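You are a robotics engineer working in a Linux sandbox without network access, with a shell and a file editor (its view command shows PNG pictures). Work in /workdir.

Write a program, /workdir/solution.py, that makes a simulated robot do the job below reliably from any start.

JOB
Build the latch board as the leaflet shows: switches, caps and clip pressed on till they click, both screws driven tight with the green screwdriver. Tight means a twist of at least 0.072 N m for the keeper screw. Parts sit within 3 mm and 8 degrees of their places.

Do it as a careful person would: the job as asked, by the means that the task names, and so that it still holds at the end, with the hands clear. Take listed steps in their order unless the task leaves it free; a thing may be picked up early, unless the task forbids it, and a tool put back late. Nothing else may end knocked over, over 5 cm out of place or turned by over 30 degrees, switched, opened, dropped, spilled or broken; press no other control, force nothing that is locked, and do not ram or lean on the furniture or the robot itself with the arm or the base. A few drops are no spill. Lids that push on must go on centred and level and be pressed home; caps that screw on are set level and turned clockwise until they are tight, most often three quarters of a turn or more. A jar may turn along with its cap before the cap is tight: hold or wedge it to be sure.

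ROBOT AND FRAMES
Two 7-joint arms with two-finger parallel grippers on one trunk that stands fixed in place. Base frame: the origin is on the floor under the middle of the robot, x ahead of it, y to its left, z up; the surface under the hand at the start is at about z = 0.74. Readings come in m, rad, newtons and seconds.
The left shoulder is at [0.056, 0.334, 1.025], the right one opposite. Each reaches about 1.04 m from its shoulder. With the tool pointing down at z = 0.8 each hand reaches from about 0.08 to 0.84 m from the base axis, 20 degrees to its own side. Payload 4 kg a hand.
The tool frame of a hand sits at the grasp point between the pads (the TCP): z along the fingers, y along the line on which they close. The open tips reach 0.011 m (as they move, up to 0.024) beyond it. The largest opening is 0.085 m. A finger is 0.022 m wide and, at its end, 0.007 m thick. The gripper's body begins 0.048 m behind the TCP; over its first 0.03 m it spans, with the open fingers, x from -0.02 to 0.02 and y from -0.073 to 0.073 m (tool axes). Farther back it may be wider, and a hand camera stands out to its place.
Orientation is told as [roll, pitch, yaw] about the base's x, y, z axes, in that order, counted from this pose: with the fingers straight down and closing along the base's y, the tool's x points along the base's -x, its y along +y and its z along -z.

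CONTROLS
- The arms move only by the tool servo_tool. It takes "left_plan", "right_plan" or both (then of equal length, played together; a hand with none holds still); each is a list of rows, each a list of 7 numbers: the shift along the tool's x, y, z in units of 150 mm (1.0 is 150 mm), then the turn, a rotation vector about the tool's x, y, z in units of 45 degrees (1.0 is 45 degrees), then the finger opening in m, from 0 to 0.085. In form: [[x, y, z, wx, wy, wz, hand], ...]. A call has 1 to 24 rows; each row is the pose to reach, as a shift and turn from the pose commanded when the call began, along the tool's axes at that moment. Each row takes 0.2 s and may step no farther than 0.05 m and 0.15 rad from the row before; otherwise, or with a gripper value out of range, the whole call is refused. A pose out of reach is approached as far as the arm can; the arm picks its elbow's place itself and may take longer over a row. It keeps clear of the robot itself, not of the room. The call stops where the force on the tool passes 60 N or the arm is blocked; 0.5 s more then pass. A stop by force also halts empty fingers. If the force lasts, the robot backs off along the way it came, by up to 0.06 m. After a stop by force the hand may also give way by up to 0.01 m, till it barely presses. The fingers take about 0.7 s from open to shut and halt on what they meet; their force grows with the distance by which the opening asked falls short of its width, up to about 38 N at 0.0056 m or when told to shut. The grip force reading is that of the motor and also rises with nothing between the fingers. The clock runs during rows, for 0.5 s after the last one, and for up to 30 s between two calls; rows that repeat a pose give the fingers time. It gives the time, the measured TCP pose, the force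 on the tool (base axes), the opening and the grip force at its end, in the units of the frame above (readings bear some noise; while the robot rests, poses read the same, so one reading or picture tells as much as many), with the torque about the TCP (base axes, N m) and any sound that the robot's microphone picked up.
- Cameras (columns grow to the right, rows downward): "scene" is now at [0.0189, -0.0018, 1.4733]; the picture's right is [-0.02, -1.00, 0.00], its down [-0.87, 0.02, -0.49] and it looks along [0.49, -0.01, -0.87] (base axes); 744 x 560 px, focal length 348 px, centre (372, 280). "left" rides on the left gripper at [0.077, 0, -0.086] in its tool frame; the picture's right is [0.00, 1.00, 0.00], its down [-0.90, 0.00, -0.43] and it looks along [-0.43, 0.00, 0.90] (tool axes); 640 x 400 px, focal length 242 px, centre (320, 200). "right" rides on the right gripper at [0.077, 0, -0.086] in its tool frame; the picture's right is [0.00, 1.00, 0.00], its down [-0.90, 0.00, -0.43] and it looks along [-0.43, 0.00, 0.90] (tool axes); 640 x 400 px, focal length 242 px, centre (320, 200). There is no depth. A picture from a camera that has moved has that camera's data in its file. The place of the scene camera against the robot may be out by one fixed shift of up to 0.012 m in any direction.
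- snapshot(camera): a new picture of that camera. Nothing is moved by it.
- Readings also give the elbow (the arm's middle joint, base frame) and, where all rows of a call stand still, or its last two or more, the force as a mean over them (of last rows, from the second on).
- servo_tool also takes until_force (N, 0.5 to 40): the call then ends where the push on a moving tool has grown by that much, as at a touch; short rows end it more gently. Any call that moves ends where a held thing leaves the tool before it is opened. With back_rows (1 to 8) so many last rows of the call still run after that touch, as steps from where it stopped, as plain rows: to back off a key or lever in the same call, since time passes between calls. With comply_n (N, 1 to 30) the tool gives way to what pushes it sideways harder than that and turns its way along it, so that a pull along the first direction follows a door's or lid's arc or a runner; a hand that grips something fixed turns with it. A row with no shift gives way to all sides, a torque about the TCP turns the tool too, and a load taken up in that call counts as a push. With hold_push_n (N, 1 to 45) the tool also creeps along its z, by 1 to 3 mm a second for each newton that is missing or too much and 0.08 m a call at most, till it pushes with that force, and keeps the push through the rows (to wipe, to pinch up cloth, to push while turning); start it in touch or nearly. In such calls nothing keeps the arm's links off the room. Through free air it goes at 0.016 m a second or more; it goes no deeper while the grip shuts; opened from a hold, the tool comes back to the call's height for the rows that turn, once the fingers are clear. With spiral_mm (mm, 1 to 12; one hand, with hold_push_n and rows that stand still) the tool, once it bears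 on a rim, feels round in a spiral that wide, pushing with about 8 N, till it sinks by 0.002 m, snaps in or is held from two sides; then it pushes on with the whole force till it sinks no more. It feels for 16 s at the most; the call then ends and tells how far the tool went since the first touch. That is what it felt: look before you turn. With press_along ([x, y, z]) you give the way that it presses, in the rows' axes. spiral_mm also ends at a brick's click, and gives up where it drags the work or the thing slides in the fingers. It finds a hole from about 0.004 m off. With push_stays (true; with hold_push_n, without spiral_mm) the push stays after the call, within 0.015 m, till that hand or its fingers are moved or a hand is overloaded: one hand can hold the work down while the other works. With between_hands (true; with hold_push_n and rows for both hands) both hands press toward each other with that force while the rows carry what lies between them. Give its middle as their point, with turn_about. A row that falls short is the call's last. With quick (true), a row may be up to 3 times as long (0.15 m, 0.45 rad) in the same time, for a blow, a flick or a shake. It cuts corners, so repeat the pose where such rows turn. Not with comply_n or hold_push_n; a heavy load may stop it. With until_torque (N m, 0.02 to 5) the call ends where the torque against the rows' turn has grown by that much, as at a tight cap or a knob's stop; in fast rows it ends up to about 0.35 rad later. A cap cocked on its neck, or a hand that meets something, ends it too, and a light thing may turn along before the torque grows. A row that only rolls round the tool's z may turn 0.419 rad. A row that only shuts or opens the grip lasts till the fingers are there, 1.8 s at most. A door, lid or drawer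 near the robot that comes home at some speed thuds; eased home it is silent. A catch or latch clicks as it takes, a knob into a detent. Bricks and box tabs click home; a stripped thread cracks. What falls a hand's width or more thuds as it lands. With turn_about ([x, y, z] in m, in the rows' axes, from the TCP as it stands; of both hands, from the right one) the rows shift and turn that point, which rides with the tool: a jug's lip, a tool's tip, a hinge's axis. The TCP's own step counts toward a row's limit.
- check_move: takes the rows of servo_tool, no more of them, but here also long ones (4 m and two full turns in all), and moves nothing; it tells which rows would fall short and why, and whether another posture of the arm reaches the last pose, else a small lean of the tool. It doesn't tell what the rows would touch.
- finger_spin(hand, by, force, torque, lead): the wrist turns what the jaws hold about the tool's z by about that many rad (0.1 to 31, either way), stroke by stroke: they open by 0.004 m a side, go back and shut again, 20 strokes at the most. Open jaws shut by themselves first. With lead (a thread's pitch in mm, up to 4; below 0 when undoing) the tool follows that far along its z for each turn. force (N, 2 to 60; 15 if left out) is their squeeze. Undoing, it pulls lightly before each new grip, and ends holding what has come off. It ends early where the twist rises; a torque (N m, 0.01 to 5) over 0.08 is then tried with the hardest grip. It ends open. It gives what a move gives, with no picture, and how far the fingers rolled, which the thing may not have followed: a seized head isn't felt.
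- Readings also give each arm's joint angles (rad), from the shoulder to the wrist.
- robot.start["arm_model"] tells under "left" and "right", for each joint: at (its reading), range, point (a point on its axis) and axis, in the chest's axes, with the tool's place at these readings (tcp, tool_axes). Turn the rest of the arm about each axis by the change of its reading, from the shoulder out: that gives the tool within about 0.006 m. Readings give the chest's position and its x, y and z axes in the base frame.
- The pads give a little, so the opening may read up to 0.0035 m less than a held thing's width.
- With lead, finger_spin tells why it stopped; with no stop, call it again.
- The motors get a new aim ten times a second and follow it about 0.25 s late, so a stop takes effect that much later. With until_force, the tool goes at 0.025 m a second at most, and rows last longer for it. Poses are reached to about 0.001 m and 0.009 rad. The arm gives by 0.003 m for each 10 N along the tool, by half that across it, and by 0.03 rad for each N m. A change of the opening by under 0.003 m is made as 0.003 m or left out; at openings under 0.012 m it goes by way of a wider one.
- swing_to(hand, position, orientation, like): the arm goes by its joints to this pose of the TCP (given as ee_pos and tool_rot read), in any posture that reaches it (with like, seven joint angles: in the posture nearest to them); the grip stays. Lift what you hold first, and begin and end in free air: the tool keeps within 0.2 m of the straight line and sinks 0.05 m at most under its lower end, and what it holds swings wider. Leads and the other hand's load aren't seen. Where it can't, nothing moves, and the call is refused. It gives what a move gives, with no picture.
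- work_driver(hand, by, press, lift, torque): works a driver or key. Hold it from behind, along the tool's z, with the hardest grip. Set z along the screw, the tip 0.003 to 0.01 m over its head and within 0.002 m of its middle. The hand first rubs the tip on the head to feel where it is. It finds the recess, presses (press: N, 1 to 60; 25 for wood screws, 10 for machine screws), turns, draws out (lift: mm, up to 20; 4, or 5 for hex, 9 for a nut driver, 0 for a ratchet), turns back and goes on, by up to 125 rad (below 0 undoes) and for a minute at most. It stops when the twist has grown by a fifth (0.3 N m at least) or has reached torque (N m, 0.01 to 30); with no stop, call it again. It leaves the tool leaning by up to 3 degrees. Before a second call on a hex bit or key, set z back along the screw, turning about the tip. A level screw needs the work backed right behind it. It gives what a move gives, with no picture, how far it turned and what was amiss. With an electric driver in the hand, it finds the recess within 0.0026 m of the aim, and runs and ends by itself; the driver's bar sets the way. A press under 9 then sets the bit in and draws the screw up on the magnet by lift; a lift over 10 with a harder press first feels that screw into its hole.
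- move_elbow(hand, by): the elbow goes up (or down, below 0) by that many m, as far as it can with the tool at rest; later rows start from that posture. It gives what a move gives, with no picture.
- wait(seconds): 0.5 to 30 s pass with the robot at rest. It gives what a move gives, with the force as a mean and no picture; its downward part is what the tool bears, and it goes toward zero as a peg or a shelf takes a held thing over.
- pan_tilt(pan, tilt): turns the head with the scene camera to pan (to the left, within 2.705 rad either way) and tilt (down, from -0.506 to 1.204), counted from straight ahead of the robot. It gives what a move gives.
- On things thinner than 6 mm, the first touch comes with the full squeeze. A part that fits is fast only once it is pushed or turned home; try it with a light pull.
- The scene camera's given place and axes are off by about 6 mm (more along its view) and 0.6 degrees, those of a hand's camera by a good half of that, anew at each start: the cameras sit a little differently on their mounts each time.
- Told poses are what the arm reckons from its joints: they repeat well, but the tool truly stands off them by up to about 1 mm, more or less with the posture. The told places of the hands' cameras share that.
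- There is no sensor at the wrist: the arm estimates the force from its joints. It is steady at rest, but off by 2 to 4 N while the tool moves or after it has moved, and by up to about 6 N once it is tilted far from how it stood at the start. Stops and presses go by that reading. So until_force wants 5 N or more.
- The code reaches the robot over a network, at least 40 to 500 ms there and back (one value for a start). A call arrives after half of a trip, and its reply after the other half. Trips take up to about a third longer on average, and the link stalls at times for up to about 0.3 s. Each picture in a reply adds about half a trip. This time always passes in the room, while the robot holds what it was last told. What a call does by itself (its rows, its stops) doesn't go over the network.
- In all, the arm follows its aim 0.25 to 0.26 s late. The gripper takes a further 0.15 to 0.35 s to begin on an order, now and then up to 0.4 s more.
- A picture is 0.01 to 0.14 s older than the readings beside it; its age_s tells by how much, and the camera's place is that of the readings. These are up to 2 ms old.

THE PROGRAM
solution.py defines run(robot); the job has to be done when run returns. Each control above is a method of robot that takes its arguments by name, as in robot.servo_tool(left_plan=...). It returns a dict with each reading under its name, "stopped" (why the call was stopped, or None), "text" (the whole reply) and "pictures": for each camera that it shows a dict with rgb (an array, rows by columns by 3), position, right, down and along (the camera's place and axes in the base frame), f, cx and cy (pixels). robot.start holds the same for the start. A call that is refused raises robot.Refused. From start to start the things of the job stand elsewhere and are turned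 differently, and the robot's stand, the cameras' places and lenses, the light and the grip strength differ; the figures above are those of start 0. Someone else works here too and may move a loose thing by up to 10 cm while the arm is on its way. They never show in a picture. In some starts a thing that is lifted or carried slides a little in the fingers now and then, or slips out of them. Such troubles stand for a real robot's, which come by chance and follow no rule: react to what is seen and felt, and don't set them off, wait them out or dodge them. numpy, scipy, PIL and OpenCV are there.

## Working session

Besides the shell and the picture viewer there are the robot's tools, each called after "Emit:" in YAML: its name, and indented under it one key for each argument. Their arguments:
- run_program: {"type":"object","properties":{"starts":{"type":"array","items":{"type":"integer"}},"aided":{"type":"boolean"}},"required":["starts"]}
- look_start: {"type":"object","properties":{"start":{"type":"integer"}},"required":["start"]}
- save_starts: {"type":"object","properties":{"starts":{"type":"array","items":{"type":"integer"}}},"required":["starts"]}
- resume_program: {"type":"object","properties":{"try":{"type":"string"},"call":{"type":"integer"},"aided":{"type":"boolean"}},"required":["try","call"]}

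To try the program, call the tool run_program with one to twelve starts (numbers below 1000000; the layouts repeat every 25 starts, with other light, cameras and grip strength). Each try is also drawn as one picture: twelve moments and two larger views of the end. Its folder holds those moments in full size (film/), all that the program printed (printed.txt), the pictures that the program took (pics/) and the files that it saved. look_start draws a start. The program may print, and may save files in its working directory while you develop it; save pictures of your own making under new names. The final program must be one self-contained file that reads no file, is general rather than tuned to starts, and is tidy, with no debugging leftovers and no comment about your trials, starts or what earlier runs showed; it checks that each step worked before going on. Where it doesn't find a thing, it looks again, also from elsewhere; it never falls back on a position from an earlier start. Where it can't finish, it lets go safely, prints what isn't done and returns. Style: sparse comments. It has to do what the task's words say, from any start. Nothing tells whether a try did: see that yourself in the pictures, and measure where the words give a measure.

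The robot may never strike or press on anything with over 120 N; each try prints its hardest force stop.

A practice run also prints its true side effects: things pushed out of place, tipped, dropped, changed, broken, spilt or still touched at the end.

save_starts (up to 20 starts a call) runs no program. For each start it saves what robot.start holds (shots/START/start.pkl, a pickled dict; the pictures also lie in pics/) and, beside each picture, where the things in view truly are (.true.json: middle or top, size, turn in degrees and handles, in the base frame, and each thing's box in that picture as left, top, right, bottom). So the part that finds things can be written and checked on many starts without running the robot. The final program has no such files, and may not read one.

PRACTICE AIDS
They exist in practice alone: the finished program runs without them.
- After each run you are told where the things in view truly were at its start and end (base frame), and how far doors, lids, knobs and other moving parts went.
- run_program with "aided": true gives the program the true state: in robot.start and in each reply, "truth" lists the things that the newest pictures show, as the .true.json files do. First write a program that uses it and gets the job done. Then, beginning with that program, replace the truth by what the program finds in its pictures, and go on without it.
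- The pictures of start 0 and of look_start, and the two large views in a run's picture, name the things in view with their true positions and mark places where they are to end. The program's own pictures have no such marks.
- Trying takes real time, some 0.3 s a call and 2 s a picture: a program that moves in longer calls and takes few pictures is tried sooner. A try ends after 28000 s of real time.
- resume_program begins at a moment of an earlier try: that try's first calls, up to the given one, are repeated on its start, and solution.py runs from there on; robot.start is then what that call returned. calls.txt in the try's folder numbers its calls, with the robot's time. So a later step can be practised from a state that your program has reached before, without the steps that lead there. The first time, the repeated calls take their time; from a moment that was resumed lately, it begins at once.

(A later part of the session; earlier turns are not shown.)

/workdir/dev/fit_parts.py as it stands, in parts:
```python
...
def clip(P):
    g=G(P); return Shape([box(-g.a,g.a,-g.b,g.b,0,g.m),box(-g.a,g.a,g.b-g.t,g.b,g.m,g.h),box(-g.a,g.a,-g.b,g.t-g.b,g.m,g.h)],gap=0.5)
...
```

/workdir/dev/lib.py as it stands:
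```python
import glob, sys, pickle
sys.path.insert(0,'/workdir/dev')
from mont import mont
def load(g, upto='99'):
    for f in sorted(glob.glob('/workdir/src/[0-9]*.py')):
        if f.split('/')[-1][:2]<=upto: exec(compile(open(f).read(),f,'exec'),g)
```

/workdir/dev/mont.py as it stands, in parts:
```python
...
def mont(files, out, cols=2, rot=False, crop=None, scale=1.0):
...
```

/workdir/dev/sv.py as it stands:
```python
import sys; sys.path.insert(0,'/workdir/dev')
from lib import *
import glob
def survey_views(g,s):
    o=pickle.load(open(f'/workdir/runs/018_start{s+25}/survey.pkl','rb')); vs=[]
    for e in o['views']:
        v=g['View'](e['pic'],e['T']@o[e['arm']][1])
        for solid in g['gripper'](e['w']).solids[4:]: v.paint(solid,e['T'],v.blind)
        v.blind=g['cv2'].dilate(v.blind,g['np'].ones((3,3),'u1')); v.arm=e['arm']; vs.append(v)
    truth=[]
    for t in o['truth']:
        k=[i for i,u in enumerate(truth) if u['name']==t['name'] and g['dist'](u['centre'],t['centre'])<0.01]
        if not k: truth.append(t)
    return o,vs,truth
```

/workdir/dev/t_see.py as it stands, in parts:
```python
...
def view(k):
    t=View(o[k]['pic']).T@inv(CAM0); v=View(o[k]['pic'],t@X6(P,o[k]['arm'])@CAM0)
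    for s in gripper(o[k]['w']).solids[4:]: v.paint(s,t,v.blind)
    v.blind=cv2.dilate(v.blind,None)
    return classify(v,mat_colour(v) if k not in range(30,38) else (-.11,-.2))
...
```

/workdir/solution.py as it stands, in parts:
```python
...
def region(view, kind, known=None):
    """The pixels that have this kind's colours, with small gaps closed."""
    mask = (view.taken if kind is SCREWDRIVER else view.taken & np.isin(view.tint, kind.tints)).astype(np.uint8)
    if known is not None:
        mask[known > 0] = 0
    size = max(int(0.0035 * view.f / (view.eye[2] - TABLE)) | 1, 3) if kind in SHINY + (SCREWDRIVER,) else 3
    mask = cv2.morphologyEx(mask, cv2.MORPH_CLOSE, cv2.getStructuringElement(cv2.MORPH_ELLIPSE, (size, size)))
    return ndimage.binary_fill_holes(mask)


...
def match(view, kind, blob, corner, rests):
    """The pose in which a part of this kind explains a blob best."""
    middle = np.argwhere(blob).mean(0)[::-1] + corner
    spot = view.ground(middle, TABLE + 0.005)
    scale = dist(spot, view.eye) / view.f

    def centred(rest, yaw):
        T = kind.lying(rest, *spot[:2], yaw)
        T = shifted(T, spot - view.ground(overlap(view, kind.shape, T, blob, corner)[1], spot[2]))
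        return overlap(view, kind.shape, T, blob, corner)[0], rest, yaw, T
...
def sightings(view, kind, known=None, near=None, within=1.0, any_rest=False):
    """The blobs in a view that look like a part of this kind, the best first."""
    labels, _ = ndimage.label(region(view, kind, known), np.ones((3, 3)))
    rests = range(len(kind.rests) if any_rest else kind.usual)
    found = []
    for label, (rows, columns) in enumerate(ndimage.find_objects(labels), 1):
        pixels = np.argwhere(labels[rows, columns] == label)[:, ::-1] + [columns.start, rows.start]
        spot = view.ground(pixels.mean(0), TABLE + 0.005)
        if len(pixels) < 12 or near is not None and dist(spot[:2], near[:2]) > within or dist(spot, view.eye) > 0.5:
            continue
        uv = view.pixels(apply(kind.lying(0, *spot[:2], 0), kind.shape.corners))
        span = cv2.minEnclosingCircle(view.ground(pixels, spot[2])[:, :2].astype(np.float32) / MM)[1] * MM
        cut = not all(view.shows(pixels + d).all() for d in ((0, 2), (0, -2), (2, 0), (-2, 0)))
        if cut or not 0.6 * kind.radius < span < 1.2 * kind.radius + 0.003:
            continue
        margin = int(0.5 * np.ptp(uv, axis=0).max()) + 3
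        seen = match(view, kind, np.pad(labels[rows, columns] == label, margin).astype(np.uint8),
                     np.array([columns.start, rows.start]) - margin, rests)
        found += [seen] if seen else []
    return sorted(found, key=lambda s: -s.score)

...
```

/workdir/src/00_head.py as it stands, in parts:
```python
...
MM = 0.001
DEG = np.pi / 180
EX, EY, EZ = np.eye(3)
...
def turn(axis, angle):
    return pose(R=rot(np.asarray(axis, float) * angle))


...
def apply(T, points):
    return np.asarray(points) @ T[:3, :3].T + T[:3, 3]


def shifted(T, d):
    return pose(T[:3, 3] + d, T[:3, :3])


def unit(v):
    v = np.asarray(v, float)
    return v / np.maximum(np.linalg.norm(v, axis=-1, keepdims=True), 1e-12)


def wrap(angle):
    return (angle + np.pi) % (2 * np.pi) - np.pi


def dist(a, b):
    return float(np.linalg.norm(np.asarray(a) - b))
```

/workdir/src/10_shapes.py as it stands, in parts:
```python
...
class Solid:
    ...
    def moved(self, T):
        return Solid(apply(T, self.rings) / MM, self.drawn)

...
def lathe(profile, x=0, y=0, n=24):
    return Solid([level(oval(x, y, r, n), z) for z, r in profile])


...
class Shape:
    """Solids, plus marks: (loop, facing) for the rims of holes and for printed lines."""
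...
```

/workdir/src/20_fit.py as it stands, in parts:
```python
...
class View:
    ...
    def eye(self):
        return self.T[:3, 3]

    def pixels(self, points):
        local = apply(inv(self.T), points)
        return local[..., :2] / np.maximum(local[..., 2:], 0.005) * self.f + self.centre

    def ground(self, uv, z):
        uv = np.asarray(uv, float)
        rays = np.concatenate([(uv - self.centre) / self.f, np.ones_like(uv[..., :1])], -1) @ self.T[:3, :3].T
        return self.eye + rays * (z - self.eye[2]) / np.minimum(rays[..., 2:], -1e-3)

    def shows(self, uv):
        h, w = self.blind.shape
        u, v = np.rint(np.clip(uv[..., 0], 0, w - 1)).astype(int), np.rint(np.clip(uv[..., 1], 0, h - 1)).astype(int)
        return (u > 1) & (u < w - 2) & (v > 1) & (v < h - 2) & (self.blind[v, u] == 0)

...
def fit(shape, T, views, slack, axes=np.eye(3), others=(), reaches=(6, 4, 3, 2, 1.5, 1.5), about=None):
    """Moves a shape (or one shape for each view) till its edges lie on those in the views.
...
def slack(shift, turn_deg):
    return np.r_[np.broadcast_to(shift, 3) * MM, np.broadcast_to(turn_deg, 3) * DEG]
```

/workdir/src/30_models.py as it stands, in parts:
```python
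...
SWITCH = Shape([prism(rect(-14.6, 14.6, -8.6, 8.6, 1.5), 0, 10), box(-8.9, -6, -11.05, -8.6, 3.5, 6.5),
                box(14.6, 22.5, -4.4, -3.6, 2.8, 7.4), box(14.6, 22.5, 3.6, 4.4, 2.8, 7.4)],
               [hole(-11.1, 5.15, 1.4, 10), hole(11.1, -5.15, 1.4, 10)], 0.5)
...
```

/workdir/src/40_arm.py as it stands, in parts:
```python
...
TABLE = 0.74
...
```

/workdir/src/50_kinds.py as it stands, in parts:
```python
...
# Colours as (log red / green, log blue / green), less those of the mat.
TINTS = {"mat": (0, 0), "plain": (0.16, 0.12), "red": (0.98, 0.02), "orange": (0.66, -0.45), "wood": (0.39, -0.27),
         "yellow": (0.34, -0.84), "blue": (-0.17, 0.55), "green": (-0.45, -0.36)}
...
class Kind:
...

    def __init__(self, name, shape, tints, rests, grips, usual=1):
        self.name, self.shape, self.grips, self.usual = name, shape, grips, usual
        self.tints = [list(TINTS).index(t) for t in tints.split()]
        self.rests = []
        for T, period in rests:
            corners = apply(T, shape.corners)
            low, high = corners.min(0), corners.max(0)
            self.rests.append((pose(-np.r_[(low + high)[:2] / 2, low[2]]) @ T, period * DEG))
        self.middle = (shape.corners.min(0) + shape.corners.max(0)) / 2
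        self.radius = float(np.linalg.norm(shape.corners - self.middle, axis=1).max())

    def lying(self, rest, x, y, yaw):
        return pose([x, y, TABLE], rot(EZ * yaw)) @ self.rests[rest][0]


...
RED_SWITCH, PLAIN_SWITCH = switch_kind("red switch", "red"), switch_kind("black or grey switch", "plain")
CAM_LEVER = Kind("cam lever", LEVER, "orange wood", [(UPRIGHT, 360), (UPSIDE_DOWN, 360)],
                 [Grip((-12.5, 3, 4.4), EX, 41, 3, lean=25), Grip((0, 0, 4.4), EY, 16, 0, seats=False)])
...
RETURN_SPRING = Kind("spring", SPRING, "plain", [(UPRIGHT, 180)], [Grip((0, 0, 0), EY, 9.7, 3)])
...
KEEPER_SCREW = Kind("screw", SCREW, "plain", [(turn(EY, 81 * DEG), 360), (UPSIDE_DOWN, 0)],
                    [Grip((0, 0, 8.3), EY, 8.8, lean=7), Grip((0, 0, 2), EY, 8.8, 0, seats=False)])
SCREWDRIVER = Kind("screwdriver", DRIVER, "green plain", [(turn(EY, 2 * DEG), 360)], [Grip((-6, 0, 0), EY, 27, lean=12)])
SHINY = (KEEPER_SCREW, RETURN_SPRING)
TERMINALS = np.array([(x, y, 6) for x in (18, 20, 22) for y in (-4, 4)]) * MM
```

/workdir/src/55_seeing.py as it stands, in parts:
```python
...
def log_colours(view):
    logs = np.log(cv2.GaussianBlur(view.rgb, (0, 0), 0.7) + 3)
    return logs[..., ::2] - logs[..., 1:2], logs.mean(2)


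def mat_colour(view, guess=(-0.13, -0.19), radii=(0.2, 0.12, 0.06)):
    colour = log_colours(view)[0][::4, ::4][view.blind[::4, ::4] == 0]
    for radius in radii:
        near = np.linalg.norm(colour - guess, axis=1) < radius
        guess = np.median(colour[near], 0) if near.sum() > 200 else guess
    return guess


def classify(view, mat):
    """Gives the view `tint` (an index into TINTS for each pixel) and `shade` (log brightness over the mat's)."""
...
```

View /workdir/start0/pics/000_scene.png

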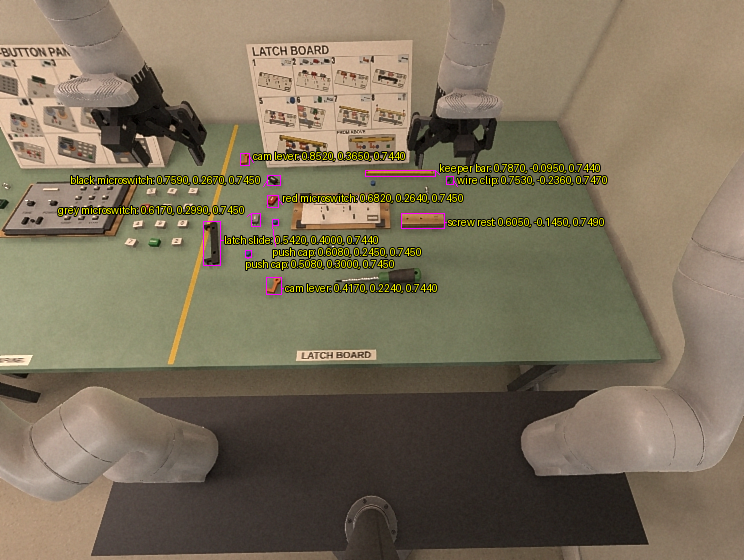

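```bash
cd /workdir; cat > /tmp/a.py <<'E'
import sys; sys.path.insert(0,'/workdir/dev')
from sv import *
load(globals(),'60')
import json
o,vs,truth=survey_views(globals(),6)
for t in truth: print(t)
mont([v.rgb.astype('u1') for v in vs],'/tmp/m.png',cols=3,rot=True,scale=0.8)
E
python /tmp/a.py
```

```text
{'name': 'cam lever', 'centre': [0.52, -0.024, 0.744], 'size': [0.041, 0.024, 0.009], 'yaw': 0.0, 'tilt': 0, 'foot_top_z': [0.74, 0.749]}
{'name': 'cam lever', 'centre': [0.619, 0.336, 0.744], 'size': [0.041, 0.024, 0.009], 'yaw': 95.0, 'tilt': 0, 'foot_top_z': [0.74, 0.749]}
{'name': 'latch slide', 'centre': [0.617, 0.241, 0.744], 'size': [0.132, 0.034, 0.009], 'yaw': 8.0, 'tilt': 0, 'foot_top_z': [0.74, 0.749]}
{'name': 'return spring', 'centre': [0.651, -0.271, 0.745], 'size': [0.022, 0.01, 0.01], 'yaw': 15.0, 'tilt': 0, 'foot_top_z': [0.74, 0.75]}
{'name': 'keeper bar', 'centre': [0.739, -0.113, 0.744], 'size': [0.202, 0.012, 0.008], 'yaw': -79.0, 'tilt': 0, 'foot_top_z': [0.74, 0.748]}
{'name': 'black microswitch', 'centre': [0.438, 0.026, 0.745], 'size': [0.037, 0.02, 0.01], 'yaw': 71.0, 'tilt': 0, 'foot_top_z': [0.74, 0.75]}
{'name': 'red microswitch', 'centre': [0.497, 0.227, 0.745], 'size': [0.037, 0.02, 0.01], 'yaw': 83.0, 'tilt': 0, 'foot_top_z': [0.74, 0.75]}
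{'name': 'grey microswitch', 'centre': [0.55, 0.131, 0.745], 'size': [0.037, 0.02, 0.01], 'yaw': 103.0, 'tilt': 0, 'foot_top_z': [0.74, 0.75]}
{'name': 'push cap', 'centre': [0.766, 0.208, 0.745], 'size': [0.014, 0.014, 0.01], 'yaw': 73.0, 'tilt': 0, 'foot_top_z': [0.74, 0.75]}
{'name': 'push cap', 'centre': [0.697, 0.169, 0.745], 'size': [0.014, 0.014, 0.01], 'yaw': 155.0, 'tilt': 0, 'foot_top_z': [0.74, 0.75]}
{'name': 'push cap', 'centre': [0.537, -0.065, 0.745], 'size': [0.014, 0.014, 0.01], 'yaw': -45.0, 'tilt': 0, 'foot_top_z': [0.74, 0.75]}
{'name': 'push cap', 'centre': [0.378, 0.074, 0.745], 'size': [0.014, 0.014, 0.01], 'yaw': -112.0, 'tilt': 0, 'foot_top_z': [0.74, 0.75]}
{'name': 'wire clip', 'centre': [0.394, 0.01, 0.747], 'size': [0.014, 0.014, 0.018], 'yaw': 29.0, 'tilt': 90, 'foot_top_z': [0.74, 0.754]}
{'name': 'keeper screw', 'centre': [0.378, -0.039, 0.743], 'size': [0.009, 0.009, 0.02], 'yaw': -179.0, 'tilt': 81, 'foot_top_z': [0.736, 0.75]}
{'name': 'keeper screw', 'centre': [0.521, 0.069, 0.744], 'size': [0.009, 0.009, 0.02], 'yaw': 144.0, 'tilt': 81, 'foot_top_z': [0.737, 0.75]}
{'name': 'green screwdriver', 'centre': [0.467, -0.233, 0.755], 'size': [0.204, 0.034, 0.031], 'yaw': 113.0, 'tilt': 0, 'foot_top_z': [0.74, 0.771], 'handles': [[0.489, -0.285, 0.755]]}
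{'name': 'two keycap', 'centre': [0.545, 0.384, 0.746], 'size': [0.023, 0.019, 0.012], 'yaw': -87.0, 'tilt': 0, 'foot_top_z': [0.74, 0.752]}
{'name': 'zero keycap', 'centre': [0.603, 0.384, 0.746], 'size': [0.023, 0.019, 0.012], 'yaw': -89.0, 'tilt': 0, 'foot_top_z': [0.74, 0.752]}
{'name': 'start keycap', 'centre': [0.545, 0.442, 0.746], 'size': [0.023, 0.019, 0.012], 'yaw': -94.0, 'tilt': 0, 'foot_top_z': [0.74, 0.752]}
{'name': 'five keycap', 'centre': [0.719, 0.384, 0.746], 'size': [0.023, 0.019, 0.012], 'yaw': -93.0, 'tilt': 0, 'foot_top_z': [0.74, 0.752]}
{'name': 'six keycap', 'centre': [0.661, 0.384, 0.746], 'size': [0.023, 0.019, 0.012], 'yaw': -91.0, 'tilt': 0, 'foot_top_z': [0.74, 0.752]}
{'name': 'eight keycap', 'centre': [0.719, 0.442, 0.746], 'size': [0.023, 0.019, 0.012], 'yaw': -100.0, 'tilt': 0, 'foot_top_z': [0.74, 0.752]}
{'name': 'latch board', 'centre': [0.645, -0.03, 0.756], 'size': [0.208, 0.096, 0.02], 'yaw': -90.0, 'tilt': 0, 'foot_top_z': [0.746, 0.766]}
{'name': 'latch leaflet', 'centre': [0.91, -0.005, 0.873], 'size': [0.42, 0.193, 0.265], 'yaw': -94.0, 'tilt': 0, 'foot_top_z': [0.74, 1.005]}
{'name': 'screw rest', 'centre': [0.629, -0.294, 0.749], 'size': [0.11, 0.036, 0.018], 'yaw': -56.0, 'tilt': 0, 'foot_top_z': [0.74, 0.758]}
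```

View /tmp/m.png

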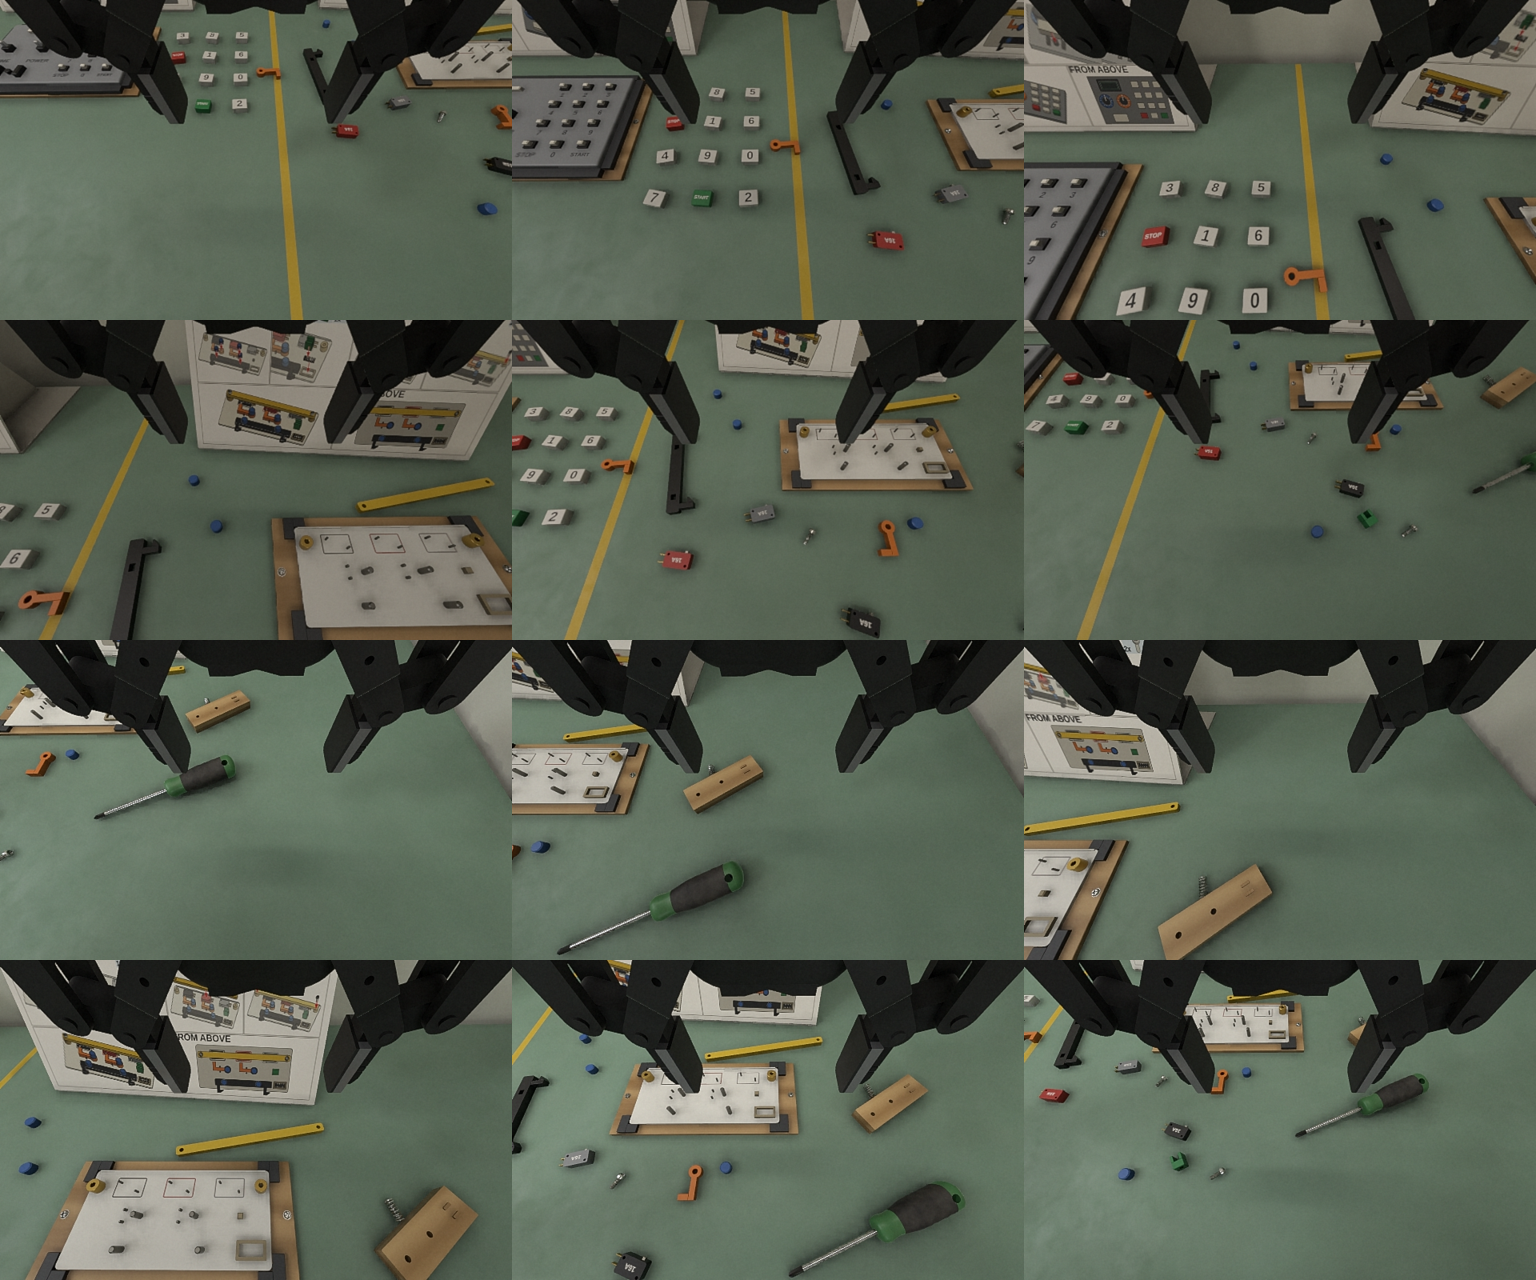

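```bash
cd /workdir; cat > /tmp/a.py <<'E'
import sys; sys.path.insert(0,'/workdir/dev')
from sv import *
load(globals(),'60')
np.set_printoptions(precision=2,suppress=True,linewidth=200)
for s in range(12):
    o,vs,truth=survey_views(globals(),s)
    for arm in ('left','right'):
        own=[v for v in vs if v.arm==arm]; mat=np.median([mat_colour(v) for v in own],0)
        for v in own: classify(v,mat); v.col=log_colours(v)[0]-mat
    B=[t for t in truth if t['name']=='latch board'][0]['centre']
    def col(p,r=1):
        c=[]
        for v in vs:
            uv=v.pixels(np.array(p))
            if v.shows(uv) and dist(v.eye,p)<0.33:
                u,w=np.rint(uv).astype(int); c.append([*v.col[w,u],v.shade[w,u]])
        return np.median(c,0) if c else None
    bar=[t for t in truth if t['name']=='keeper bar'][0]; lev=[t for t in truth if t['name']=='cam lever']
    ext=[]
    for t in truth:
        if 'keycap' in t['name'] or 'leaflet' in t['name'] or 'panel' in t['name']: continue
        a=t['yaw']*DEG; e=abs(np.sin(a))*t['size'][0]/2+abs(np.cos(a))*t['size'][1]/2
        ext.append((round(t['centre'][1]+e-B[1],3),t['name']))
    l=lev[0]; a=l['yaw']*DEG; p=np.array(l['centre'])+np.array([np.sin(a),-np.cos(a),0])*0.004+[0,0,.004]
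    print(s,'tape',col([0.5,B[1]+0.37,0.74]),'bar',col(np.array(bar['centre'])+[0,0,.004]),'lever',col(p),'wood',col([B[0],B[1]+0.113,0.746]),sorted(ext)[-1:],[round(t['centre'][1]-B[1],3) for t in truth if t['name'] in('start keycap','stop keycap')])
E
OMP_NUM_THREADS=1 python /tmp/a.py
```

```text
0 tape [-0.    0.    0.02] bar [ 0.34 -0.91  0.09] lever [ 0.66 -0.51 -0.04] wood [ 0.36 -0.2   0.11] [(np.float64(0.361), 'latch slide')] [0.472]
1 tape [0.01 0.   0.02] bar [ 0.32 -0.91  0.07] lever [ 0.67 -0.59 -0.12] wood [ 0.34 -0.2   0.09] [(np.float64(0.328), 'cam lever')] [0.472, 0.53]
2 tape [0.   0.   0.01] bar [ 0.34 -0.91  0.07] lever [ 0.69 -0.49 -0.03] wood [ 0.36 -0.2   0.16] [(np.float64(0.379), 'cam lever')] [0.472]
3 tape [0.   0.   0.01] bar [ 0.32 -0.85  0.15] lever [ 0.68 -0.55 -0.06] wood [ 0.37 -0.21  0.12] [(np.float64(0.354), 'latch slide')] [0.472]
4 tape [ 0.   -0.    0.01] bar [ 0.32 -0.9   0.12] lever [ 0.7  -0.66 -0.12] wood [ 0.35 -0.2   0.1 ] [(np.float64(0.332), 'cam lever')] [0.472]
5 tape [-0. -0.  0.] bar [ 0.34 -0.93  0.07] lever [ 0.68 -0.53 -0.04] wood [ 0.37 -0.2   0.09] [(np.float64(0.33), 'latch slide')] [0.472]
6 tape [ 0.   -0.    0.03] bar [ 0.34 -0.89  0.12] lever [ 0.68 -0.56 -0.06] wood [ 0.37 -0.18  0.08] [(np.float64(0.387), 'cam lever')] [0.472]
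7 tape [0.01 0.01 0.02] bar [ 0.33 -0.95  0.05] lever [ 0.69 -0.55 -0.03] wood [ 0.37 -0.21  0.08] [(np.float64(0.317), 'red microswitch')] [0.472]
8 tape [ 0.   -0.01  0.01] bar [ 0.34 -0.94  0.07] lever [ 0.7  -0.53 -0.06] wood [ 0.36 -0.21  0.1 ] [(np.float64(0.301), 'cam lever')] [0.472]
9 tape [0.01 0.01 0.01] bar [ 0.32 -0.86  0.07] lever [ 0.63 -0.44  0.  ] wood [ 0.33 -0.17  0.08] [(np.float64(0.346), 'red microswitch')] [0.472]
10 tape [-0.01 -0.    0.01] bar [ 0.33 -0.86  0.11] lever [ 0.68 -0.52 -0.05] wood [ 0.36 -0.2   0.11] [(np.float64(0.354), 'cam lever')] [0.472]
11 tape [0.01 0.01 0.01] bar [ 0.33 -0.88  0.11] lever [ 0.67 -0.51 -0.04] wood [ 0.36 -0.2   0.07] [(np.float64(0.334), 'red microswitch')] [0.472]
```

```bash
cd /workdir; cat > /tmp/a.py <<'E'
import sys; sys.path.insert(0,'/workdir/dev')
from sv import *
load(globals(),'60')
np.set_printoptions(precision=2,suppress=True,linewidth=200)
for s in (0,2,6,9):
    o,vs,truth=survey_views(globals(),s)
    for arm in ('left','right'):
        own=[v for v in vs if v.arm==arm]; mat=np.median([mat_colour(v) for v in own],0)
        for v in own: classify(v,mat); v.col=log_colours(v)[0]-mat
    B=[t for t in truth if t['name']=='latch board'][0]['centre']
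    v=vs[0]; ys=np.arange(0.3,0.42,0.001)+B[1]
    for x in (0.36,0.45):
        uv=v.pixels(np.c_[0*ys+x,ys,0*ys+TABLE]); u,w=np.rint(uv).astype(int).T; k=v.tint[w,u]>2
        print(s,x,(ys[k]-B[1])[[0,-1]],np.median(v.col[w,u][k],0),np.median(v.shade[w,u][k]))
E
OMP_NUM_THREADS=1 python /tmp/a.py
```

```text
0 0.36 [0.35 0.36] [ 0.31 -0.66] 0.011340618
0 0.45 [0.34 0.36] [ 0.31 -0.69] 0.019830704
2 0.36 [0.34 0.36] [ 0.32 -0.69] 0.020504475
2 0.45 [0.35 0.36] [ 0.33 -0.75] 0.0075292587
6 0.36 [0.34 0.36] [ 0.32 -0.8 ] -0.0026419163
6 0.45 [0.34 0.36] [ 0.32 -0.81] -0.0017652512
9 0.36 [0.35 0.36] [ 0.3  -0.75] -0.022043943
9 0.45 [0.34 0.36] [ 0.3  -0.71] -0.0035812855
```

```bash
cd /workdir; cat > src/55_seeing.py <<'E'


# ---------------------------------------------------------------- telling the parts in a picture

BARE, OWN, ALIKE, HIDDEN = range(4)


def log_colours(view):
    logs = np.log(cv2.GaussianBlur(view.rgb, (0, 0), 0.7) + 3)
    return logs[..., ::2] - logs[..., 1:2], logs.mean(2)


def mat_colour(view, guess=(-0.13, -0.19), radii=(0.2, 0.12, 0.06)):
    colour = log_colours(view)[0][::4, ::4][view.blind[::4, ::4] == 0]
    for radius in radii:
        near = np.linalg.norm(colour - guess, axis=1) < radius
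        guess = np.median(colour[near], 0) if near.sum() > 200 else guess
    return guess


def grown(mask, by=1):
    return cv2.dilate(mask.astype(np.uint8), np.ones((2 * by + 1,) * 2, np.uint8)) > 0


def tinted(view, names):
    return np.isin(view.tint, [list(TINTS).index(name) for name in names.split()])


def classify(view, mat):
    """Gives the view, for each pixel, `tint` (an index into TINTS), `shade` (log brightness over the mat's),
    `taken` (not the mat) and `pale` (a trace of grey)."""
    colour, bright = log_colours(view)
    colour = colour - mat_colour(view, mat, (0.06, 0.05)).astype(np.float32)
    bare = ((np.linalg.norm(colour, axis=2) < 0.07) & (view.blind == 0)).astype(np.float32)
    small = [cv2.GaussianBlur(cv2.resize(k, None, fx=0.125, fy=0.125, interpolation=cv2.INTER_AREA), (0, 0), 2.5)
             for k in (bright * bare, bare)]
    usual = float(np.sum(bright * bare) / max(bare.sum(), 1))
    view.shade = bright - cv2.resize((small[0] + 0.01 * usual) / (small[1] + 0.01), bright.shape[::-1])
    view.tint = np.argmin([np.sum((colour - np.float32(t)) ** 2, 2) for t in TINTS.values()], 0).astype(np.uint8)
    rough = cv2.morphologyEx(bright, cv2.MORPH_GRADIENT, np.ones((3, 3), np.uint8))
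    coloured = grown(view.tint > 1, 2)
    view.tint[(view.tint == 0) & ((view.shade < -0.7) | (view.shade > 0.3) | (rough > 0.36))] = 1
    view.taken = (view.tint > 0) & (view.blind == 0)
    view.tint[(view.tint == 1) & coloured] = 0
    view.pale = (colour @ unit(TINTS["plain"]) > PALE) & ~coloured
    return view


def region(view, kind):
    """The pixels that have this kind's colours, with small gaps closed."""
    mask = view.taken if kind is SCREWDRIVER else tinted(view, kind.tint)
    if kind is CAM_LEVER:
        mask |= grown(mask) & tinted(view, "wood")
    if kind in SHINY:
        mask |= view.pale & grown(mask, 3)
    size = max(int(CLOSE * view.f / (view.eye[2] - TABLE)) | 1, 3) if kind in SHINY + (SCREWDRIVER,) else 3
    brush = cv2.getStructuringElement(cv2.MORPH_ELLIPSE, (size, size))
    return ndimage.binary_fill_holes(cv2.morphologyEx((mask & (view.blind == 0)).astype(np.uint8), cv2.MORPH_CLOSE, brush))


def overlap(view, shape, T, crop, corner):
    """How well a silhouette matches the blob in a crop with this top left corner, and the silhouette's middle."""
    canvas = np.zeros(crop.shape, np.uint8)
    uv = np.rint((np.clip(view.pixels(apply(T, shape.corners)), -4000, 4000) - corner) * 16).astype(np.int32)
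    for solid in np.split(uv, shape.ends):
        cv2.fillConvexPoly(canvas, cv2.convexHull(solid), 1, cv2.LINE_8, 4)
    m, n = cv2.moments(canvas), np.bincount(crop[canvas > 0], minlength=4)
    share = (n[OWN] + n[ALIKE]) / (n[BARE] + n[ALIKE] + 0.3 * n[HIDDEN] + np.count_nonzero(crop == OWN))
    return share, np.array([m["m10"], m["m01"]]) / max(m["m00"], 1) + corner


def brass_share(view, points):
    uv = view.pixels(points)[None].astype(np.float32)
    brass = grown(tinted(view, "orange wood yellow")).astype(np.float32)
    return float(cv2.remap(brass, uv[..., 0], uv[..., 1], cv2.INTER_NEAREST).mean())


class Part:
    """A loose part as it was seen: how it lies, how well that fits, and how bright it is."""

    def __init__(self, kind, rest, T, score, shade=0.0):
        self.kind, self.rest, self.T, self.score, self.shade = kind, rest, T, score, shade

    @property
    def place(self):
        return apply(self.T, self.kind.middle)


def match(view, kind, crop, corner, rests):
    """The pose in which a part of this kind explains a blob best."""
    pixels = np.argwhere(crop == OWN)[:, ::-1] + corner
    spot = view.ground(pixels.mean(0), TABLE + 0.005)
    spread_out = view.ground(pixels, spot[2]) - spot
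    axis = np.linalg.svd(spread_out, full_matrices=False)[2][0]
    low, high = np.percentile(spread_out @ axis, [0.5, 99.5])
    long = kind.radius > 0.05
    slides = (0, low + kind.radius, high - kind.radius) if long and high - low < 1.9 * kind.radius else (0,)

    def centred(rest, yaw, slide=0):
        T = kind.lying(rest, *spot[:2], yaw)
        T = shifted(T, spot + slide * axis - view.ground(overlap(view, kind.shape, T, crop, corner)[1], spot[2]))
        return overlap(view, kind.shape, T, crop, corner)[0], rest, yaw, T
    tried = []
    for rest, slide in itertools.product(rests, slides):
        yaws = np.arange(0, max(kind.rests[rest][1], 1e-3), np.pi if long else 12 * DEG) + np.arctan2(axis[1], axis[0])
        row = [centred(rest, yaw, slide) for yaw in yaws]
        tried += [r for k, r in enumerate(row) if len(row) < 3 or r[0] >= max(row[k - 1][0], row[(k + 1) % len(row)][0])]
    tried.sort(key=lambda r: -r[0])
    best = None
    for share, rest, yaw, T in (r for r in tried[:5] if r[0] > max(0.4, tried[0][0] - 0.15)):
        if kind in SHINY:
            share, _, _, T = max((centred(rest, yaw + a * DEG) for a in range(-8, 9, 2)), key=lambda r: r[0])
            score = share + 0.1
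        else:
            T, found = fit(kind.shape, T, [view], slack([3, 3, 0.01], [0.01, 0.01, 5]), reaches=(4, 3, 2, 1.5))
            score = 0.6 * overlap(view, kind.shape, T, crop, corner)[0] + 0.6 * found
        if kind.shape is SWITCH:
            score += 0.2 * brass_share(view, apply(T, TERMINALS)) - 0.1
        score -= 0.05 * (rest >= kind.usual)
        if best is None or score > best.score:
            best = Part(kind, rest, T, score, float(np.median(view.shade[pixels[:, 1], pixels[:, 0]])))
    return best


def sightings(view, kind, hidden, near=None, within=1.0, any_rest=False):
    """The blobs in a view that look like a part of this kind, the best first."""
    hidden = np.pad(hidden[2:-2, 2:-2] | (view.blind[2:-2, 2:-2] > 0), 2, constant_values=True)
    labels, _ = ndimage.label(region(view, kind) & ~hidden, np.ones((3, 3)))
    coded = np.pad(np.where(hidden, HIDDEN, ALIKE * (labels > 0)).astype(np.uint8), 400, constant_values=HIDDEN)
    found = []
    for label, (rows, columns) in enumerate(ndimage.find_objects(labels), 1):
        pixels = np.argwhere(labels[rows, columns] == label)[:, ::-1] + [columns.start, rows.start]
        spot = view.ground(pixels.mean(0), TABLE + 0.005)
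        if len(pixels) < 12 or near is not None and dist(spot[:2], near[:2]) > within or dist(spot, view.eye) > 0.5:
            continue
        span = cv2.minEnclosingCircle(view.ground(pixels, spot[2])[:, :2].astype(np.float32) / MM)[1] * MM
        cut = not all(view.shows(pixels + d).all() for d in ((0, 2), (0, -2), (2, 0), (-2, 0)))
        if cut and kind.radius < 0.05 or not 0.5 * kind.radius < span < 1.2 * kind.radius + 0.003:
            continue
        uv = view.pixels(apply(kind.lying(0, *spot[:2], 0), kind.shape.corners))
        margin = int(min(0.6 * np.ptp(uv, axis=0).max() + 3, 400))
        corner, end = pixels.min(0) - margin, pixels.max(0) + margin
        crop = coded[corner[1] + 400:end[1] + 401, corner[0] + 400:end[0] + 401].copy()
        crop[tuple((pixels - corner).T[::-1])] = OWN
        seen = match(view, kind, crop, corner, range(len(kind.rests) if any_rest else kind.usual))
        found += [seen] if seen else []
    return sorted(found, key=lambda s: -s.score)
E
python - <<'E'
import re
p='/workdir/src/50_kinds.py'; s=open(p).read()
s=s.replace('''    def __init__(self, name, shape, tints, rests, grips, usual=1):
        self.name, self.shape, self.grips, self.usual = name, shape, grips, usual
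        self.tints = [list(TINTS).index(t) for t in tints.split()]
''','''    def __init__(self, name, shape, tint, rests, grips, usual=1):
        self.name, self.shape, self.tint, self.grips, self.usual = name, shape, tint, grips, usual
''').replace('"orange wood"','"orange"').replace('"green plain"','"green"')
open(p,'w').write(s)
E
cat > /tmp/t.py <<'E'
import sys,time; sys.path.insert(0,'/workdir/dev')
from sv import *
load(globals(),'60')
np.set_printoptions(precision=2,suppress=True,linewidth=200)
D=[]
for s in range(12):
    o,vs,truth=survey_views(globals(),s)
    mats={arm:np.median([mat_colour(v) for v in vs if v.arm==arm],0) for arm in('left','right')}
    for t in truth:
        if t['name'] in('keeper screw','return spring'):
            c=np.array(t['centre'])
            for v in vs:
                if dist(v.eye,c)<0.33 and v.shows(v.pixels(c)): D.append((s,t,v,mats[v.arm]))
print(len(D))
for PALE,CLOSE in ((1,.0035),(.08,.0035),(.065,.0035),(.05,.0035),(.065,.0025),(.065,.005)):
    done=set(); R={'keeper screw':[],'return spring':[]}
    for s,t,v,m in D:
        if id(v) not in done: classify(v,m); done.add(id(v))
        c=np.array(t['centre']); sc=[]; e=(np.nan,np.nan)
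        for k in SHINY:
            x=sightings(v,k,v.blind>1,c,0.012); sc.append(x[0].score if x else 0)
            if x and k.name in t['name']:
                ax=x[0].T[:3,2 if k is KEEPER_SCREW else 0]
                e=(dist(x[0].place[:2],c[:2])*1000, abs(wrap(2*(np.arctan2(ax[1],ax[0])-t['yaw']*DEG)))/2/DEG)
        if max(sc)>0: R[t['name']].append(sc+list(e))
    for n,r in R.items():
        r=np.array(r); k=int('spring' in n); d=r[:,k]-r[:,1-k]
        print(PALE,CLOSE,n,len(r),'own',np.percentile(r[:,k],[5,25,50,90]),'diff',np.percentile(d,[0,5,25,50]),'err',np.nanpercentile(r[:,2],[50,90]),np.nanpercentile(r[:,3],[50,90]))
E
OMP_NUM_THREADS=1 python /tmp/t.py
```

```text
79
1 0.0035 keeper screw 39 own [0.58 0.71 0.82 0.92] diff [0.05 0.14 0.3  0.38] err [1.31 3.74] [57.25 65.29]
1 0.0035 return spring 29 own [0.22 0.6  0.68 0.85] diff [-0.8  -0.46 -0.19 -0.12] err [1.45 2.29] [ 4.89 11.71]
0.08 0.0035 keeper screw 45 own [0.64 0.8  0.84 0.93] diff [0.04 0.16 0.28 0.36] err [1.11 2.51] [58.19 63.89]
0.08 0.0035 return spring 29 own [0.6  0.68 0.72 0.86] diff [-0.59 -0.25 -0.15 -0.07] err [1.24 2.4 ] [ 7.42 13.39]
0.065 0.0035 keeper screw 46 own [0.72 0.84 0.89 0.93] diff [-0.    0.15  0.27  0.33] err [0.97 2.43] [58.29 64.68]
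0.065 0.0035 return spring 29 own [0.64 0.75 0.77 0.92] diff [-0.61 -0.21 -0.05  0.02] err [1.23 2.17] [ 3.99 10.4 ]
0.05 0.0035 keeper screw 47 own [0.68 0.82 0.89 0.96] diff [-0.09  0.05  0.2   0.29] err [0.98 2.57] [59.2  62.33]
0.05 0.0035 return spring 29 own [0.66 0.8  0.83 0.93] diff [-0.64 -0.14  0.05  0.12] err [1.29 2.03] [ 3.2  10.81]
0.065 0.0025 keeper screw 46 own [0.72 0.84 0.89 0.93] diff [-0.    0.15  0.27  0.33] err [0.97 2.43] [58.29 64.68]
0.065 0.0025 return spring 29 own [0.64 0.75 0.77 0.92] diff [-0.61 -0.21 -0.05  0.02] err [1.23 2.17] [ 3.99 10.4 ]
0.065 0.005 keeper screw 45 own [0.71 0.85 0.89 0.94] diff [-0.01  0.12  0.26  0.33] err [0.95 2.15] [58.97 63.74]
0.065 0.005 return spring 29 own [0.65 0.75 0.77 0.93] diff [-0.63 -0.21 -0.01  0.02] err [1.27 2.09] [3.26 9.77]
```

```bash
cd /workdir; cat > /tmp/t2.py <<'E'
exec(open('/tmp/t.py').read().split('for PALE')[0])
CLOSE=.0035
for PALE,r in ((.055,4.9),(.055,4.2),(.065,4.2)):
    RETURN_SPRING.shape=Shape([lathe([(-11, r), (11, r)]).moved(turn(EY, np.pi / 2))], gap=0.5)
    done=set(); R={}
    for s,t,v,m in D:
        if id(v) not in done: classify(v,m); done.add(id(v))
        c=np.array(t['centre']); sc=[]
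        for k in SHINY:
            x=sightings(v,k,v.blind>1,c,0.012); sc.append(x[0].score if x else 0)
        if max(sc)>0: R.setdefault(s,{}).setdefault((t['name'][7:10],tuple(c)),[]).append(sc)
    print(PALE,r)
    for s in R: print(s,*[f"{k[0]} {np.max(v,0)}" for k,v in sorted(R[s].items())])
E
OMP_NUM_THREADS=1 python /tmp/t2.py
```

```text
79
0.055 4.9
0 scr [0.93 0.65] scr [0.91 0.58] spr [0.66 1.01]
1 scr [0.71 0.  ] scr [0.86 0.7 ] spr [0.74 0.86]
2 scr [0.93 0.64] scr [0.94 0.61] spr [0.81 0.89]
3 scr [0.94 0.64] scr [0.89 0.69] spr [0.76 0.88]
4 scr [0.98 0.58] spr [0.84 0.79]
5 scr [0.81 0.75] spr [0.77 0.87]
6 scr [0.89 0.59] scr [0.92 0.72] spr [0.72 0.85]
7 scr [0.93 0.71] scr [0.93 0.78] spr [0.8  0.75]
8 scr [0.91 0.64] scr [0.87 0.67] spr [0.62 0.93]
9 scr [0.98 0.6 ] scr [0.87 0.61] spr [0.8  0.87]
10 scr [0.96 0.64] scr [0.91 0.6 ] spr [0.73 0.92]
11 scr [0.94 0.65] scr [0.53 0.  ] spr [0.75 0.94]
0.055 4.2
0 scr [0.93 0.74] scr [0.91 0.66] spr [0.66 0.98]
1 scr [0.71 0.  ] scr [0.86 0.8 ] spr [0.74 0.94]
2 scr [0.93 0.72] scr [0.94 0.67] spr [0.81 0.96]
3 scr [0.94 0.71] scr [0.89 0.77] spr [0.76 0.96]
4 scr [0.98 0.66] spr [0.84 0.87]
5 scr [0.81 0.84] spr [0.77 0.92]
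6 scr [0.89 0.64] scr [0.92 0.79] spr [0.72 0.92]
7 scr [0.93 0.78] scr [0.93 0.83] spr [0.8  0.83]
8 scr [0.91 0.71] scr [0.87 0.75] spr [0.62 0.93]
9 scr [0.98 0.68] scr [0.87 0.69] spr [0.8  0.98]
10 scr [0.96 0.75] scr [0.91 0.67] spr [0.73 0.98]
11 scr [0.94 0.74] scr [0.53 0.  ] spr [0.75 0.97]
0.065 4.2
0 scr [0.92 0.73] scr [0.91 0.66] spr [0.68 0.96]
1 scr [0.71 0.  ] scr [0.86 0.8 ] spr [0.77 0.93]
2 scr [0.92 0.7 ] scr [0.88 0.62] spr [0.85 0.94]
3 scr [0.99 0.69] scr [0.88 0.76] spr [0.78 0.94]
4 scr [0.94 0.61] spr [0.84 0.89]
5 scr [0.84 0.7 ] scr [0.81 0.83] spr [0.82 0.84]
6 scr [0.88 0.62] scr [0.92 0.77] spr [0.75 0.92]
7 scr [0.92 0.73] scr [0.92 0.8 ] spr [0.82 0.81]
8 scr [0.92 0.71] scr [0.89 0.74] spr [0.64 0.94]
9 scr [0.94 0.62] scr [0.89 0.61] spr [0.87 0.93]
10 scr [0.96 0.73] scr [0.91 0.64] spr [0.73 0.99]
11 scr [0.93 0.65] spr [0.76 0.97]
```

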